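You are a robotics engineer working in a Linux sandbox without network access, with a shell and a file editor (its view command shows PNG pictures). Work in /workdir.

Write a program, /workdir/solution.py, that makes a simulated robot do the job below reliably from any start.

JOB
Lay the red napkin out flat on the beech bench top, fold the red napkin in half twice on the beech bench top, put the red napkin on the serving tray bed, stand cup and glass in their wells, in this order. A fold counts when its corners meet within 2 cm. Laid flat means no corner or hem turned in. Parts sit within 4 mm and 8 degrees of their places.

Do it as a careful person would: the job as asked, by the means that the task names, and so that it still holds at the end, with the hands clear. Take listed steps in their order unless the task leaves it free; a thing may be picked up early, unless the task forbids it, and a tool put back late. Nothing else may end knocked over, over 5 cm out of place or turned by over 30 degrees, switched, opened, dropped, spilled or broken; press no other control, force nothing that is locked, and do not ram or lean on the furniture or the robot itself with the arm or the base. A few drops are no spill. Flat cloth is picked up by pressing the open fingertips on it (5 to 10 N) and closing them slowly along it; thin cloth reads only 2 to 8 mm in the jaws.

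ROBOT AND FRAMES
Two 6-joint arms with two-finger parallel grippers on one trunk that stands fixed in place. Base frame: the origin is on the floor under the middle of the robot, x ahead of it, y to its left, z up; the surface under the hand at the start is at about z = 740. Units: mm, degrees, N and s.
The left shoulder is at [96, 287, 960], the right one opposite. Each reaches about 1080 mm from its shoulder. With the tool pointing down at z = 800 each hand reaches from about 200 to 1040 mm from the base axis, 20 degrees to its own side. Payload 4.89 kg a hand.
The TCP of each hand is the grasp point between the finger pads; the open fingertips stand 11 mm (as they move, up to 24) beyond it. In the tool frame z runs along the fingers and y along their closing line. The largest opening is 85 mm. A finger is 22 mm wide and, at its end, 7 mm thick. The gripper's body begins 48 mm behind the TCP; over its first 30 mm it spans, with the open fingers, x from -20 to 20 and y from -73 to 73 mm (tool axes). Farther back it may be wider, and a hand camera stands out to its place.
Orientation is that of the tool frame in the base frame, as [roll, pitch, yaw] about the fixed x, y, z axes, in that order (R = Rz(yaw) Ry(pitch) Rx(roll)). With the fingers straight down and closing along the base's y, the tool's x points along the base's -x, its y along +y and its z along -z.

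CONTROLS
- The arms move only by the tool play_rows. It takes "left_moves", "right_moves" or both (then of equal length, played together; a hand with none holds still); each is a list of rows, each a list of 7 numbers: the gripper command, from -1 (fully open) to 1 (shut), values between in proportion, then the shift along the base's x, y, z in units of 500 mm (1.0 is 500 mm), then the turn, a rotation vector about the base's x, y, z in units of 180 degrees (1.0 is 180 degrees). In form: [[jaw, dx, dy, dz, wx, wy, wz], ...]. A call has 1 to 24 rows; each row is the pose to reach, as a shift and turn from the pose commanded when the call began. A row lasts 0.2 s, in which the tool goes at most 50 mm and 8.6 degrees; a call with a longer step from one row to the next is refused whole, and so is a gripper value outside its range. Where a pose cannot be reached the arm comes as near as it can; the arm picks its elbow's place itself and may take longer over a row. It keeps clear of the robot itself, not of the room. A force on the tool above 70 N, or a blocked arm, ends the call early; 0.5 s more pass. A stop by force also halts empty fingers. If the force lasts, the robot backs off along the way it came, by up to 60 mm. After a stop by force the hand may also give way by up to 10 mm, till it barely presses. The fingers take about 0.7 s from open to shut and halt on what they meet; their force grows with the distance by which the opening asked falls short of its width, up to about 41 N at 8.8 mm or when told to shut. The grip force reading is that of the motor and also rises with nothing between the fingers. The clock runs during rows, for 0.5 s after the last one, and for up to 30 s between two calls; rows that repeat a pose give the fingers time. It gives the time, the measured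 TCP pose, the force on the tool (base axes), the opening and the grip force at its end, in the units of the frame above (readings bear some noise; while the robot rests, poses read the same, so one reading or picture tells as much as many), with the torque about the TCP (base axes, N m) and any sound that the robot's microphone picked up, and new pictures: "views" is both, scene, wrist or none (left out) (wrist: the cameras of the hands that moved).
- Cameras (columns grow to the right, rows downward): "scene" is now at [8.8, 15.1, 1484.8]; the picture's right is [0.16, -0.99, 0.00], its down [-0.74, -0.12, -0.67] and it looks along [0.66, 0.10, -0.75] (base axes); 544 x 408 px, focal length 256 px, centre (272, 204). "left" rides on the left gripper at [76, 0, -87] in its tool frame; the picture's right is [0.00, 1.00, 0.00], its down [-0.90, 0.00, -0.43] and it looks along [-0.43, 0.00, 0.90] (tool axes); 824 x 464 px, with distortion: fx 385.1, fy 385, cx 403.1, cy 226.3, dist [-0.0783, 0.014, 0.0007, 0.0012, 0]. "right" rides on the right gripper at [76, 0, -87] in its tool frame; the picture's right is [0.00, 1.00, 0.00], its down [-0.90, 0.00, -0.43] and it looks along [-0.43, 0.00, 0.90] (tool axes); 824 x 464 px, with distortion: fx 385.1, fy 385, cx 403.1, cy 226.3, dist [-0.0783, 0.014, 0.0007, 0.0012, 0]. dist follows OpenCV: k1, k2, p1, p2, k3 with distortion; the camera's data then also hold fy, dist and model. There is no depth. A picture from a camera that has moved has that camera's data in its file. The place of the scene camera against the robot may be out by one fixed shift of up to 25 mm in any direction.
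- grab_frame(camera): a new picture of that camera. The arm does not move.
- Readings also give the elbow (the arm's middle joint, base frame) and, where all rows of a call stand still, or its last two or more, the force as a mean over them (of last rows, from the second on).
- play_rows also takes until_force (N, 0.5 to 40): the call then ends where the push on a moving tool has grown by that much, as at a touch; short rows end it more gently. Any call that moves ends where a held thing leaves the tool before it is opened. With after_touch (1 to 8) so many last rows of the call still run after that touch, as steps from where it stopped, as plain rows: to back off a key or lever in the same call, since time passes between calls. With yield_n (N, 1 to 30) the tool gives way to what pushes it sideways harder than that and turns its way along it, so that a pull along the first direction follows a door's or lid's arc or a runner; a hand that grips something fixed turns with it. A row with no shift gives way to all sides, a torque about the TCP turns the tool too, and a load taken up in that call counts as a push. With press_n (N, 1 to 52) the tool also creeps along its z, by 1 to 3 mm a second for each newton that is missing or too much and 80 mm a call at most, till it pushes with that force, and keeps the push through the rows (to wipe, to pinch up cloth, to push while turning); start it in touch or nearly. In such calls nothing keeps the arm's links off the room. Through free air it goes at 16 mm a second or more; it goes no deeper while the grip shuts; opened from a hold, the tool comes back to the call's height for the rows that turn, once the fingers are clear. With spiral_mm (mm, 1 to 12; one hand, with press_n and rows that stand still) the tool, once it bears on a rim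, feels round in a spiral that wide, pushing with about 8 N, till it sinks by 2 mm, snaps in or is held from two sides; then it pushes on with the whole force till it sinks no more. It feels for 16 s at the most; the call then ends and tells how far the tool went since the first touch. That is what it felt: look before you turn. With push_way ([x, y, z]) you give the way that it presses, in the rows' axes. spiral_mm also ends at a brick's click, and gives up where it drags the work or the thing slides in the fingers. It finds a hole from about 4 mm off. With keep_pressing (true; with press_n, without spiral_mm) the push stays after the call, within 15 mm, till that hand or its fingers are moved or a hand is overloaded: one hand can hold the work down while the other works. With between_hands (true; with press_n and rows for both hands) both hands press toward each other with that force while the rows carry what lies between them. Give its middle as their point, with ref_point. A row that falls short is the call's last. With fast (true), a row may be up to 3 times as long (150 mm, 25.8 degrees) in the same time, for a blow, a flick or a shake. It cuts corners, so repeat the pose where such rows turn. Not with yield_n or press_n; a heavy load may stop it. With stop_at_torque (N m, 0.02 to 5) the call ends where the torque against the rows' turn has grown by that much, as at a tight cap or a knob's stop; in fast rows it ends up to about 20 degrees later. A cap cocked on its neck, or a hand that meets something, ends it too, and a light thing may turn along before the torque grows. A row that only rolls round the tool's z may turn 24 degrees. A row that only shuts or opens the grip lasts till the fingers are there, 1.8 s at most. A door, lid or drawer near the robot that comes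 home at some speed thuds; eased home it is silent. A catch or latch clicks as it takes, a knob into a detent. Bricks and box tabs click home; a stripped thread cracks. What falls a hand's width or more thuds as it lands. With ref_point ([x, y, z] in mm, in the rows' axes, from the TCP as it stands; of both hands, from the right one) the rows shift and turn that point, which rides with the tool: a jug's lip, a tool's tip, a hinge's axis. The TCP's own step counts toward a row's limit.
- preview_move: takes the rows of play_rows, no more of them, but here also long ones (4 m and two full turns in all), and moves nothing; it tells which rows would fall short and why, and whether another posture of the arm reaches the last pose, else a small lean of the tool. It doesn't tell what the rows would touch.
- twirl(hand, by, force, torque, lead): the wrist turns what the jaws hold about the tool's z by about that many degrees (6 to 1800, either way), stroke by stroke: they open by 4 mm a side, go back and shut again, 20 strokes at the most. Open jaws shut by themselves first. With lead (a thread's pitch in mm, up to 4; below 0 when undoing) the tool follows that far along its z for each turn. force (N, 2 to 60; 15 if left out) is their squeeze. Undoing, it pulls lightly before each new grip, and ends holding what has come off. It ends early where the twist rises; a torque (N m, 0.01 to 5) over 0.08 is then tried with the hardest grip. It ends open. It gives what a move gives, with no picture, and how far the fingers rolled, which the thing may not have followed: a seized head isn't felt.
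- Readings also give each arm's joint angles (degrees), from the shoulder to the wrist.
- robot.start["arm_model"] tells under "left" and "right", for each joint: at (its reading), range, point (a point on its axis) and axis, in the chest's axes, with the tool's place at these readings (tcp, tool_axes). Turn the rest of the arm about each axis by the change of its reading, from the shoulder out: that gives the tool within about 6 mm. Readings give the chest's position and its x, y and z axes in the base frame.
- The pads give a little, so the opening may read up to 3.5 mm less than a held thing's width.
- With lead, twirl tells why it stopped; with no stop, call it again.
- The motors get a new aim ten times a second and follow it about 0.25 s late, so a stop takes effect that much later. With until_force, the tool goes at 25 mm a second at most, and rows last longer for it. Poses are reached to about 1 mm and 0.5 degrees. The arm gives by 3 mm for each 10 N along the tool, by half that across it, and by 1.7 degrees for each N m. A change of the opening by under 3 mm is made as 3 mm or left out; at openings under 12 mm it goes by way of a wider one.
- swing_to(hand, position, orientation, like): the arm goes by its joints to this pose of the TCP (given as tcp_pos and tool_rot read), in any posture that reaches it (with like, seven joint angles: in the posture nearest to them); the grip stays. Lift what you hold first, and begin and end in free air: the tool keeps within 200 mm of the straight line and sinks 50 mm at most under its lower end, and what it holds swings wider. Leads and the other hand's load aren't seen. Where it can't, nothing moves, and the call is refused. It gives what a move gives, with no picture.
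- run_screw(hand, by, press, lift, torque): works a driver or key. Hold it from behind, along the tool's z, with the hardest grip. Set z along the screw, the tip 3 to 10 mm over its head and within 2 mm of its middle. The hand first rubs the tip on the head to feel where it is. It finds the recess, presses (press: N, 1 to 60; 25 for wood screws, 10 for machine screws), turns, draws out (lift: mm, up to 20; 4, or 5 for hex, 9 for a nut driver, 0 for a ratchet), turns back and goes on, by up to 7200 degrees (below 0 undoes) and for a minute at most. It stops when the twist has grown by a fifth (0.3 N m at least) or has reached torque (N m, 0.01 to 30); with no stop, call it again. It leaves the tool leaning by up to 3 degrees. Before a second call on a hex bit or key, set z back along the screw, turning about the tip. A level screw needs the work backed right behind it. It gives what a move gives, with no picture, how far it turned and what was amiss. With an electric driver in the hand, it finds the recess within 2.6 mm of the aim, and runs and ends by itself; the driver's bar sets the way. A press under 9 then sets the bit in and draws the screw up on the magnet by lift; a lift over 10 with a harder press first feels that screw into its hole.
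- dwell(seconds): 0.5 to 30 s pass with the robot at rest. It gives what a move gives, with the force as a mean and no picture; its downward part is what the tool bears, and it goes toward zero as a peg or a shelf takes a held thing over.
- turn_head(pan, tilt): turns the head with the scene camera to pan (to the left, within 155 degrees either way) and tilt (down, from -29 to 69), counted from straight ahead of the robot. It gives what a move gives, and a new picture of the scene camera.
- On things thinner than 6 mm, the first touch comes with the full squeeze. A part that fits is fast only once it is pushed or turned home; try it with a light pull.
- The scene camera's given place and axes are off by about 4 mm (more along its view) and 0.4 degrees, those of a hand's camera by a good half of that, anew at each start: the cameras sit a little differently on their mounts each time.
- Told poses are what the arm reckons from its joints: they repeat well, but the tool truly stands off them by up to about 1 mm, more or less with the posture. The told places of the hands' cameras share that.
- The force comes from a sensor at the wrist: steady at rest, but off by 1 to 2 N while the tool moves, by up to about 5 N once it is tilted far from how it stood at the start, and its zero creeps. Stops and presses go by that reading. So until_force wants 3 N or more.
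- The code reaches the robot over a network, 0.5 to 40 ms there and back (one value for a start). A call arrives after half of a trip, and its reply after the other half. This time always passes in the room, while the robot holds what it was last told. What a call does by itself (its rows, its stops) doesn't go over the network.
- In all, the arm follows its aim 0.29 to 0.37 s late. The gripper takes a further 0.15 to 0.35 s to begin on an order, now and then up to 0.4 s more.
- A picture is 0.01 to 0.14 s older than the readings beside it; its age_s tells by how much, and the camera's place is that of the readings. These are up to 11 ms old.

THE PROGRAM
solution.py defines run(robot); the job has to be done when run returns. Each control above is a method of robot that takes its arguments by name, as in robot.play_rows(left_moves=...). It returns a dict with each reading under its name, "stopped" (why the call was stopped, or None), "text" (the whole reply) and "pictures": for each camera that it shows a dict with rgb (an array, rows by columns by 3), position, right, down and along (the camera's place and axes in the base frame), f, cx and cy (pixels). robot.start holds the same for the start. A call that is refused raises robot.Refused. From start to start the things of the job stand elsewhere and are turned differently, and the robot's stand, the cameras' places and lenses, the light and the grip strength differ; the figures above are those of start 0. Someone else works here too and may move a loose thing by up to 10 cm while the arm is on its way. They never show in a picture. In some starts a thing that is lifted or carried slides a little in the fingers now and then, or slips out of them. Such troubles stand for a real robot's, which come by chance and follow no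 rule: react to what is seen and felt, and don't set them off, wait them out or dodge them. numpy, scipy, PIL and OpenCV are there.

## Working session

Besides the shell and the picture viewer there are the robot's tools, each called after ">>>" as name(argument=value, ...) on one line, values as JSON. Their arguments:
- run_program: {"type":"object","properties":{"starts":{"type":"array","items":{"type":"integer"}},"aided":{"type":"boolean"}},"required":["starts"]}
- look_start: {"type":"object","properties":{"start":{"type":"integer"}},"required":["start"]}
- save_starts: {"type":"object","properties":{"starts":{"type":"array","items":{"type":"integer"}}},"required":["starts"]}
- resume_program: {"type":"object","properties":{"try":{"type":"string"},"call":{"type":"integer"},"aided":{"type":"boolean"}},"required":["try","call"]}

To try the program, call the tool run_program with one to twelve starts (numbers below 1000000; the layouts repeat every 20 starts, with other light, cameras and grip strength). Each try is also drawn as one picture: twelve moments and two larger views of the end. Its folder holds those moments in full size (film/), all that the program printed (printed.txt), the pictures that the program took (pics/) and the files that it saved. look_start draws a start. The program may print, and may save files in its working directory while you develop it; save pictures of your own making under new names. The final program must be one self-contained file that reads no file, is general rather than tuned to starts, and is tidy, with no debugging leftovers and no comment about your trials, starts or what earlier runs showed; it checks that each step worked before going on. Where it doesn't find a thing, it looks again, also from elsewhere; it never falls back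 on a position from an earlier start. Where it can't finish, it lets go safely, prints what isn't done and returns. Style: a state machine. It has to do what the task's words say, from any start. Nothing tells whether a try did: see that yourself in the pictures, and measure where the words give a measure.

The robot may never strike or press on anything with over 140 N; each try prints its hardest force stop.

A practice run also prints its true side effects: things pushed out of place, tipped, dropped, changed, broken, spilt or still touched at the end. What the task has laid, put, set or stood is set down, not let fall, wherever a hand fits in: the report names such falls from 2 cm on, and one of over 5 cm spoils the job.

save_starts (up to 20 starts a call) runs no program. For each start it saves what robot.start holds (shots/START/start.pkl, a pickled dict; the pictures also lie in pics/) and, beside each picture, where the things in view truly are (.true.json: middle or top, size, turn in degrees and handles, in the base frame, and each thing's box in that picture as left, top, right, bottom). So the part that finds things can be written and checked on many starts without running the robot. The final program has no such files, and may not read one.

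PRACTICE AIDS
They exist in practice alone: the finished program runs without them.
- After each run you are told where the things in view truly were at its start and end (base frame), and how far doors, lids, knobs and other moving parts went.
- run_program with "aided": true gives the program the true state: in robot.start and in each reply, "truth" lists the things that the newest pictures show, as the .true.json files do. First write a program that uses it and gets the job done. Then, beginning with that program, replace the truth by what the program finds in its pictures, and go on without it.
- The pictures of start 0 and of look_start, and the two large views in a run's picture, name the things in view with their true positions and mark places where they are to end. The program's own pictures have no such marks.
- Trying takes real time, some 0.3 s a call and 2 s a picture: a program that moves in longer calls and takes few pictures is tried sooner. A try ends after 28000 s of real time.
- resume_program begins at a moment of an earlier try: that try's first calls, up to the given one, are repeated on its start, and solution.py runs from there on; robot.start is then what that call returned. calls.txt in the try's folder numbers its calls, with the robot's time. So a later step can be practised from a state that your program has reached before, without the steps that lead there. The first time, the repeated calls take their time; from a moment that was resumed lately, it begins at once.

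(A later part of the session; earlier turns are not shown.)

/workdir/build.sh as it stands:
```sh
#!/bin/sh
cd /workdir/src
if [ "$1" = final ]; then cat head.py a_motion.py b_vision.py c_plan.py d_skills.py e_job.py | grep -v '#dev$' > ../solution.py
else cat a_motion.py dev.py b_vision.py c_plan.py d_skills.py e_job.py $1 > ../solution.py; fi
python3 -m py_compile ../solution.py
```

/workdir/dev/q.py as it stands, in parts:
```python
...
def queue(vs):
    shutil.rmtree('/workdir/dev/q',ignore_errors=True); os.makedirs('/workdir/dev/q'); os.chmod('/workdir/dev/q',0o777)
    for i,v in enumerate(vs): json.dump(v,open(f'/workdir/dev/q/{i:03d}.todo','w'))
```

```bash
cd /workdir; cat src/d_skills.py
```

```text
# ------------------------------------------------------------------ skills

class Worker:
    """What the robot can do with its eyes and hands; each skill checks its result or raises a Setback."""

    def __init__(self, robot):
        self.hands = Hands(robot)
        self.cup, self.glass = Cup(), Glass()
        self.layout = self.napkin_xy = self.page = None
        self.laid_toward, self.doubted, self.misses = np.zeros(2), False, 0

    # --- looking

    def view(self, xy, height, hands=HANDS[::-1]):
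        """A picture of xy from this height, taken by the free hand that gets most easily straight over it."""
        poses, options = self.hands.poses(), []
        stances = [(0, 0, 12), (0, 0, 0), (0, 0, 24), (12, 0, 0), (24, 0, -12), (36, 0, -24),
                   (0, 20, 12), (0, -20, 12), (12, 30, 0), (12, -30, 0)]
        for h in (h for h in hands if not self.hands.holding[h]):
            for yaw, (ahead, aside, back) in itertools.product(np.arange(-180, 180, 30), stances):
                over = xy - height * turned(np.tan(np.radians([ahead, aside])), yaw)
                p = nearest_yaw(h, looking_down(over, height, yaw, back), prefer=poses[h][3])
                if Arm(h, p).is_possible() and (not self.hands.holding[other(h)] or room_beside(h, p, poses) > 25):
                    cost = (norm(p[:3] - poses[h][:3]) + 5 * abs(p[3] - poses[h][3]) + 400 * hands.index(h)
                            + 20 * abs(back + ahead - 12) + 50 * np.hypot(ahead, aside))
                    options.append((cost, h, p))
        for clear, (_, h, p) in itertools.product((0.8, 0.0), sorted(options, key=lambda option: option[0])[:30]):
            goals = {h: p}
            if not self.hands.holding[other(h)] and norm(poses[other(h)][:2] - xy) < clear * height:
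                goals[other(h)] = Hands.REST[other(h)]
            if self.hands.route(goals) is not None:
                self.hands.travel(goals)
                return self.hands.picture(h)
        raise Setback("no place to look from")

    def see_napkin(self, height=430.0, cell=1.5, level=2.0):
        """The napkin's whole outline, from as many pictures as that takes."""
        aim = centre = self.napkin_xy
        pictures = []
        for _ in range(5):
            pictures.append(self.view(aim, height))
            cloth = Cloth(pictures, self.layout.bench, Grid.around(centre, 380, 3.0))
            centre, unseen = cloth.centre, cloth.unseen_edge()
            if len(unseen) < 3:
                self.napkin_xy = centre
                low, high = cloth.outline.min(0) - 60, cloth.outline.max(0) + 60
                return Cloth(pictures, self.layout.bench, Grid(low, high, cell), level)
            aim = unseen[np.argmin(cdist(unseen, unseen).sum(1))]
            aim = aim + 40 * unit(aim - centre)
        raise Setback("the napkin's outline was not seen all round")

    def see_corner(self, hand, near, first, second):
        """The corner that should lie near this point, in a picture from where the hand stands."""
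        cloth = Cloth([self.hands.picture(hand)], self.layout.bench, Grid.around(near, 90, 1.0), 1.0)
        corner = cloth.corner(near, np.asarray(first), np.asarray(second))
        log('  corner', hand, corner, corner - near)  #dev
        if norm(corner - near) > 55:
            raise Setback("a corner of the napkin is not where it should be")
        return corner

    def locate(self, vessel, hands=HANDS[::-1]):
        xy = vessel.trace(self.view(vessel.xy, vessel.floor + vessel.height + 200, hands), vessel.xy)
        if xy is None:
            vessel.xy = None
            raise Setback(f"the {vessel.name} is not where it was")
        vessel.xy = xy

    def locate_tray(self):
        """Looks down into the empty wells and brings the tray's place up to date."""
        tray, vessels = self.layout.tray, [v for v in self.layout.vessels if v.floor == 0]
        local = np.array([v.well for v in vessels])
        picture = self.view(tray.at(local.mean(0)), 250.0, ["left"])
        found = [v.trace_well(picture, tray.at(v.well)) for v in vessels]
        if any(xy is None for xy in found) or abs(norm(found[0] - found[-1]) - norm(local[0] - local[-1])) > 4:
            raise Setback("the tray is not where it was")
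        yaw = bearing(found[0] - found[1]) - bearing(local[0] - local[1]) if len(found) > 1 else tray.yaw
        self.layout.tray = Tray(np.mean(found, axis=0) - turned(local.mean(0), yaw), yaw)
        log('tray', self.layout.tray.centre, round(yaw, 1), found)  #dev

    def calibrate(self, hand, xy, level, trace):
        """Finds how the camera sits on its mount, from a circle seen from opposite sides at two heights."""
        heights = (level + 190, level + 340)
        for yaw in Arm(hand, pose(xy, 0, 0)).azimuth + np.array([-90, -70, -110, -50, -130]):
            poses = [looking_down(xy, z, yaw + turn) for z, turn in zip(heights + heights[::-1], (0, 0, 180, 180))]
            if all(Arm(hand, p).is_possible() for p in poses):
                break
        terms, found = [], []
        for p in poses:
            self.hands.travel({hand: p})
            self.hands.call("dwell", seconds=0.5)
            picture = self.hands.picture(hand)
            centre = trace(picture, xy)
            if centre is None:
                raise Setback("a round mark was lost from view")
            across, distance = picture.axes[:2, :2].T, picture.origin[2] - BENCH_Z - level
            terms.append(np.c_[np.eye(2), -across, -across * distance])
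            found.append(centre)
        solution, *_ = np.linalg.lstsq(np.vstack(terms), np.hstack(found), rcond=None)
        misfit = np.abs(np.vstack(terms) @ solution - np.hstack(found)).max()
        log('calibrated', hand, solution[:4], solution[4:] * 57.3, 'misfit', round(misfit, 2))  #dev
        if misfit > 1.5:
            raise Setback("a round mark moved while it was measured")
        self.hands.mounting[hand] = self.hands.mounting[hand] + solution[2:]
        return solution[:2]

    # --- cup and glass

    def vessel_grips(self, hand, vessel):
        """Upright grips round the rim, clear of the handle and of the other vessel, best first."""
        neighbour = self.cup if vessel is self.glass else self.glass
        apart, options = neighbour.xy - vessel.xy, []
        for yaw in np.arange(-180, 180, 15.0):
            p = nearest_yaw(hand, pose(vessel.xy, vessel.floor + vessel.height - 28, yaw))
            off_handle = 0 if vessel.handle is None else abs(wrap(yaw - vessel.handle, 180))
            fingers = np.outer([-60, 60], heading(yaw + 90))
            room = np.linalg.norm(fingers - apart, axis=1).min()
            arms = [Arm(hand, at_height(p, z)) for z in (height_of(p), Hands.TRAVEL_HEIGHT)]
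            if off_handle < 45 and room > 55 and arms[1].spare_reach() > 4 and all(a.is_possible() for a in arms):
                cost = off_handle / 30 + max(110 - room, 0) / 20 + abs(p[3] - Arm(hand, p).azimuth) / 90
                options.append((cost, p))
        return [p for _, p in sorted(options, key=lambda option: option[0])]

    def carry_way(self, hand, vessel, goal, napkin):
        """Points from the vessel to the goal that keep on the bench, clear of the other vessel and,
        unless it lies on the tray and there is no way round, of the napkin."""
        neighbour = self.cup if vessel is self.glass else self.glass
        off_cloth = napkin.grid.depth(~napkin.mask, border=False)

        def rooms(xy):
            reach = np.linalg.norm(xy - Arm.base_of(hand)[:2], axis=-1)
            return np.array([np.minimum(self.layout.bench.depth(xy) - 45, Arm.walls[1] - 195 - xy[..., 1]),
                             reach - 300, 880 - reach,
                             np.linalg.norm(xy - neighbour.xy, axis=-1) - 115,
                             napkin.grid.sample(off_cloth, xy, outside=999) - 65])

        least = np.minimum(rooms(np.array([vessel.xy, goal])).min(1) - 3, 0)
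        for count in (5, 4)[:1 + int(self.layout.tray.distance(napkin.centre) < 0)]:
            way = way_between(vessel.xy, goal, lambda xy: (rooms(xy) >= least[:, None, None])[:count].all(0))
            if way is not None and np.linalg.norm(np.diff(way, axis=0), axis=1).sum() < norm(goal - vessel.xy) + 300:
                return way
        return None

    def parking_way(self, hand, vessel, napkin):
        """A way for the left hand to a free spot off the workplace, or for the right hand to hand it over."""
        layout, workplace = self.layout, self.layout.workplace()
        neighbour = self.cup if vessel is self.glass else self.glass
        spots = layout.bench.grid(30.0).points().reshape(-1, 2)
        free = ((layout.bench.depth(spots) > 50) & (spots[:, 1] < Arm.walls[1] - 195) & (layout.tray.distance(spots) > 70)
                & (np.linalg.norm(spots - neighbour.xy, axis=1) > 135) & (cdist(spots, napkin.outline).min(1) > 90))
        free &= self.page.room(spots, vessel.height) > 62
        for h in {hand, "left"}:
            free &= np.abs(np.linalg.norm(spots - Arm.base_of(h)[:2], axis=1) - 575) < 225
        cost = np.linalg.norm(spots - vessel.xy, axis=1)
        if hand == "left":
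            bed, well = layout.tray.at(Tray.BED), layout.tray.at(vessel.well)
            to_well = np.linspace(spots, well, 12)
            cost = (np.linalg.norm(spots - well, axis=1)
                    + 2 * np.maximum(190 - np.linalg.norm(to_well - bed, axis=-1), 0).max(0)
                    + 3 * np.maximum(300 - cdist(spots, np.linspace(workplace, bed, 12)).min(1), 0)
                    + 4 * np.maximum(500 - np.linalg.norm(spots - workplace, axis=1), 0)
                    + 4 * np.maximum(workplace[1] + 380 - spots[:, 1], 0))
        if norm(vessel.xy - Arm.base_of(hand)[:2]) > 850 or not self.vessel_grips(hand, vessel):
            return None
        spots = (spot for spot in spots[free][np.argsort(cost[free])] if all(
            Arm(h, pose(spot + (0, 15), z, 0)).is_possible() for h in {hand, "left"} for z in (15, 70, 130)))
        ways = (self.carry_way(hand, vessel, spot, napkin) for spot in itertools.islice(spots, 12))
        return next((way for way in ways if way is not None), None)

    def move_vessel(self, hand, vessel, way, floor):
        """Carries the vessel, just clear of what is under it, and sets it down on the floor at the way's end."""
        hands, goal = self.hands, way[-1]
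        grip = next((p for p in self.vessel_grips(hand, vessel)
                     if hands.route({hand: shifted(p, up=55)}) is not None), None)
        if grip is None:
            raise Setback(f"no grip on the {vessel.name}")
        hands.travel({hand: shifted(grip, up=55)})
        seen = vessel.trace(hands.picture(hand), vessel.xy, strict=False)
        if seen is None or norm(seen - vessel.xy) > 8:
            raise Setback(f"the {vessel.name} has moved")
        if hands.move({hand: [grip]}, step=5.0, until_force=8):
            raise Setback(f"the fingers met the {vessel.name} too early")
        hands.grip([hand], [2 * vessel.radius + 10] * 2 + [2 * vessel.radius - 7] * 4)
        show(hands, 'gripped ' + vessel.name)  #dev
        if abs(hands.gap(hand) - 2 * vessel.radius) > 5.5:
            raise Setback(f"the {vessel.name} was not gripped")
        hands.holding[hand] = vessel
        standing = height_of(grip) - vessel.floor
        tray = self.layout.tray
        ground = (Tray.HEIGHT + 12) * (tray.distance(way) < 160)
        heights = standing + 10 + ndimage.maximum_filter1d(ground, 3)
        swing = Arm(hand, pose(goal, 0, 0)).azimuth - Arm(hand, grip).azimuth
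        swing = np.clip(grip[3], *grip[3] + swing + np.array([-25, 25])) - grip[3]
        poses = [pose(xy, z, grip[3] + swing * t) for xy, z, t in zip(way, heights, np.linspace(0, 1, len(way)))]
        stride = max(1, int(24 / np.linalg.norm(np.diff(way, axis=0), axis=1).max()))
        hands.move({hand: poses[:-1:stride] + poses[-1:]}, step=25.0)
        vessel.xy = goal
        self.set_down(hand, at_height(poses[-1], standing + floor), feel=floor > 0)
        vessel.floor = floor

    def set_down(self, hand, goal, feel=False):
        """Lowers a held vessel until it bears; if that is too early, it feels for the well."""
        hands, vessel = self.hands, self.hands.holding[hand]
        carrying = hands.force(hand)[2]
        for _ in range(4):
            touched = hands.move({hand: [shifted(goal, up=-4)]}, step=2.5, short=True, until_force=4)
            show(hands, f'touched {touched} {hands.pose(hand)[2] - goal[2]:.1f} carrying {carrying}')  #dev
            if not touched or hands.pose(hand)[2] < goal[2] + 1 or hands.force(hand)[2] > carrying + 2.5:
                break
        if feel and hands.pose(hand)[2] > goal[2] + 3:
            hands.grip([hand], [hands.jaw[hand]] * 3, press_n=6, spiral_mm=4)
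            show(hands, f'spiralled {hands.pose(hand)[2] - goal[2]:.1f}')  #dev
        hands.holding[hand] = None
        hands.grip([hand], [2 * vessel.radius + 8] * 2 + [OPEN - 5] * 2)
        hands.move({hand: [shifted(hands.pose(hand), up=55)]}, step=20.0, short=True)

    # --- cloth

    def pinch(self, grips, opening, force=7.0, expected=None):
        """Presses the open fingertips on the cloth and closes them slowly along it."""
        hands, names = self.hands, list(grips)
        hands.travel({h: at_height(p, HOVER) for h, p in grips.items()}, gap=opening)
        self.confirm(names[-1], expected)
        hands.move({h: [at_height(p, 5 + 0.15 * norm(p[4:]) + self.layout.level(p))] for h, p in grips.items()},
                   step=25.0)
        closing = [*np.arange(opening - 5, 44, -5), *np.arange(min(opening - 10, 42), 11, -10)]
        hands.grip(names, [opening] * 5 + closing + [0] * 6, press_n=force)
        show(hands, 'pinched')  #dev
        hands.holding.update({h: "napkin" for h in names})
        if min(map(hands.gap, names)) < 1.0:
            self.release(names, opening)
            self.misses += 1
            raise Missed("the fingers closed on nothing")
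        self.misses = 0

    def confirm(self, hand, expected):
        """Makes sure, just before touching it, that the napkin still lies as it was seen."""
        self.doubted = expected is not None and not self.doubted and expected.has_moved_in(self.hands.picture(hand))
        if self.doubted:
            raise Setback("the napkin has moved")

    def check_cloth_held(self):
        for h in HANDS:
            if self.hands.holding[h] == "napkin" and self.hands.gap(h) < 0.7:
                self.hands.holding[h] = None
                raise Setback(f"the {h} hand has no cloth")

    @staticmethod
    def single_grips(xy, closing):
        """Hands, with their grips, whose jaws close along this direction at xy; the easiest first."""
        grips = [(h, grip_at(h, xy, bearing(closing) + turn)) for h in HANDS for turn in (90, -90)]
        return sorted(((h, p) for h, p in grips if p is not None), key=lambda grip: (
            abs(Arm(*grip).roll) + 5 * norm(grip[1][4:]) + norm(xy - Arm.base_of(grip[0])[:2])))

    def press(self, grips, opening, level=0.0, expected=None, force=4.0):
        """Sets the fingertips on the cloth and tells at what height they bear on it."""
        hands = self.hands
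        hands.travel({**Hands.REST, **{h: at_height(p, HOVER) for h, p in grips.items()}}, gap=opening)
        self.confirm(list(grips)[-1], expected)
        hands.move({h: [at_height(p, level + 4 - 8 * (opening / OPEN) ** 2)] for h, p in grips.items()},
                   step=25.0, short=True)
        hands.grip(grips, [opening] * 7, press_n=force)
        return np.mean([height_of(hands.pose(h)) for h in grips])

    def push(self, stances, opening, step, level=0.0, expected=None):
        """Presses the open fingertips lightly on the cloth and takes it along through the stances."""
        hands = self.hands
        height = self.press(stances[0], opening, level, expected)
        ways = {h: [at_height(p, height) for p in way] for h, way in ways_through(stances[1:]).items()}
        hands.move(ways, step=step, short=True, press_n=4)
        hands.move({h: [at_height(hands.pose(h), HOVER)] for h in ways}, short=True)

    def slide(self, spot, shift, turn, level=0.0, expected=None):
        """Shifts and turns the cloth with one hand that presses on this spot."""
        hands, options = self.hands, []
        for h, yaw in itertools.product(HANDS, np.arange(-180, 180, 15)):
            grip = grip_at(h, spot, yaw)
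            if grip is not None:
                way = [grip] + [within_reach(h, pose(spot + share * shift, 0, grip[3] + part * turn))
                                for share, part in ((0.5, 0.0), (1.0, 1.0))]
                if all(Arm(h, p).is_possible() for p in way):
                    cost = 20 * sum(norm(p[4:]) for p in way) + abs(grip[3] + turn / 2 - Arm(h, grip).azimuth)
                    options.append((cost + norm(spot - Arm.base_of(h)[:2]) / 5, h, way))
        for _, h, way in sorted(options, key=lambda option: option[0]):
            goals = {**Hands.REST, h: at_height(way[0], HOVER)}
            if hands.route(goals) is not None and hands.is_free(goals, {h: way}):
                self.push([{h: p} for p in way], 64.0, np.clip(norm(shift) / 4, 4, 20), level, expected)
                self.napkin_xy = spot + shift + turned(self.napkin_xy - spot, turn)
                return
        raise Setback("the napkin is out of reach")

    def sweep(self, corner, outward):
        """Brushes outward over a corner, clear of flat cloth, and presses its tip down."""
        for h, grip in self.single_grips(corner - 10 * outward, outward):
            last = at_height(grip, 9 + 0.2 * norm(grip[4:]))
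            first = shifted(last, -30 * outward)
            if self.hands.route({h: at_height(first, 30)}) is not None:
                self.hands.travel({h: at_height(first, 30)}, gap=0.0)
                self.hands.move({h: [first, last, shifted(last, up=-5)]}, step=11.0)
                self.tamp(h)
                return

    def tamp(self, hand):
        self.hands.grip([hand], [0.0] * 5, press_n=8)
        self.hands.move({hand: [at_height(self.hands.pose(hand), 40)]}, step=20.0, short=True)

    def stretch(self, width):
        """Draws the hands apart to this distance, or until the cloth between them is taut."""
        hands, poses = self.hands, self.hands.poses()
        apart = poses["left"][:2] - poses["right"][:2]
        spread = unit(apart) * np.clip(width - norm(apart), 0, 130) / 2
        if norm(spread) > 1:
            hands.move({h: [within_reach(h, shifted(poses[h], SIDE[h] * spread))] for h in HANDS},
                       step=3.0, until_force=3.5)
            show(hands, f'stretched from {norm(apart):.0f} to {norm(hands.pose("left")[:2] - hands.pose("right")[:2]):.0f}')  #dev

    def lay(self, plan, taut=None):
        """Lifts the held cloth till it hangs, draws it out to the width taut and lays it down."""
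        hands, laying = self.hands, plan.laying
        hands.move(plan.lifting, step=35.0)
        hands.call("dwell", seconds=1.0)
        self.check_cloth_held()
        if taut:
            before = hands.poses()
            self.stretch(taut)
            laying = {h: [within_reach(h, shifted(p, hands.pose(h)[:2] - before[h][:2])) for p in way]
                      for h, way in laying.items()}
        hands.move({h: [at_height(p, height_of(p) + self.layout.level(p) * (height_of(p) < 20)) for p in way[1:]]
                    for h, way in laying.items()}, step=25.0)
        self.check_cloth_held()
        self.napkin_xy, self.laid_toward = plan.centre, plan.forward

    def release(self, names, opening=34.0):
        """Opens the fingers and draws them back along themselves."""
        hands = self.hands
        for h in names:
            hands.holding[h] = None
        poses = {h: hands.pose(h) for h in names}
        hands.move({h: [shifted(p, up=6)] * 3 for h, p in poses.items()}, gap=opening, short=True)
        hands.move({h: [within_reach(h, p - np.r_[90 * tool_axes(p)[:, 2], 0, 0, 0])] for h, p in poses.items()},
                   short=True)

    def plan_pair(self, options, plan_lay):
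        """The first of these pairs of grips that the hands get to and from which a lay can follow, with that lay."""
        for grips in (grips for grips in options if all(map(self.layout.is_even, grips.values()))):
            if self.hands.route({h: at_height(p, HOVER) for h, p in grips.items()}) is not None:
                plan = plan_lay(grips)
                if plan:
                    return grips, plan
        return None, None

    def let_go(self):
        """Sets down whatever is held and lifts the open hands clear."""
        hands = self.hands
        for step in [self.put_vessel_down, self.put_cloth_down] * 3:
            with contextlib.suppress(Setback):
                step()
        hands.holding = {h: None for h in HANDS}
        poses = hands.poses()
        hands.play({h: [p] * 3 for h, p in poses.items()},
                   {h: [max(hands.jaw[h], 16.0 if norm(p[4:]) > 30 else 60.0)] * 3 for h, p in poses.items()})
        low = {h: p for h, p in poses.items() if height_of(p) < Hands.TRAVEL_HEIGHT - 10}
        if low:
            hands.move({h: [within_reach(h, at_height(p, Hands.TRAVEL_HEIGHT))] for h, p in low.items()},
                       step=30.0, short=True)

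    def put_vessel_down(self):
        for h, held in self.hands.holding.items():
            if isinstance(held, Vessel):
                held.xy = None
                self.set_down(h, at_height(self.hands.pose(h), held.height - 28))

    def put_cloth_down(self):
        hands = self.hands
        poses = {h: p for h, p in hands.poses().items() if hands.holding[h] == "napkin" and height_of(p) > 45}
        for share in (1.0, 0.5, 0.0)[:3 * bool(poses)]:
            inward = share * (self.layout.workplace() - middle_of(poses))
            ways = {h: [within_reach(h, at_height(shifted(p, inward), 25))] for h, p in poses.items()}
            if hands.is_free(hands.poses(), ways):
                return hands.move(ways, step=30.0)
```

```bash
cd /workdir; cp -r src src_bak7; ./build.sh; cd dev; python3 -c "from q import queue; queue([dict(limit=400,setbacks=4,recall=1,once=1,stop='serve_vessel')]*12)"
```

```text
(no output)
```

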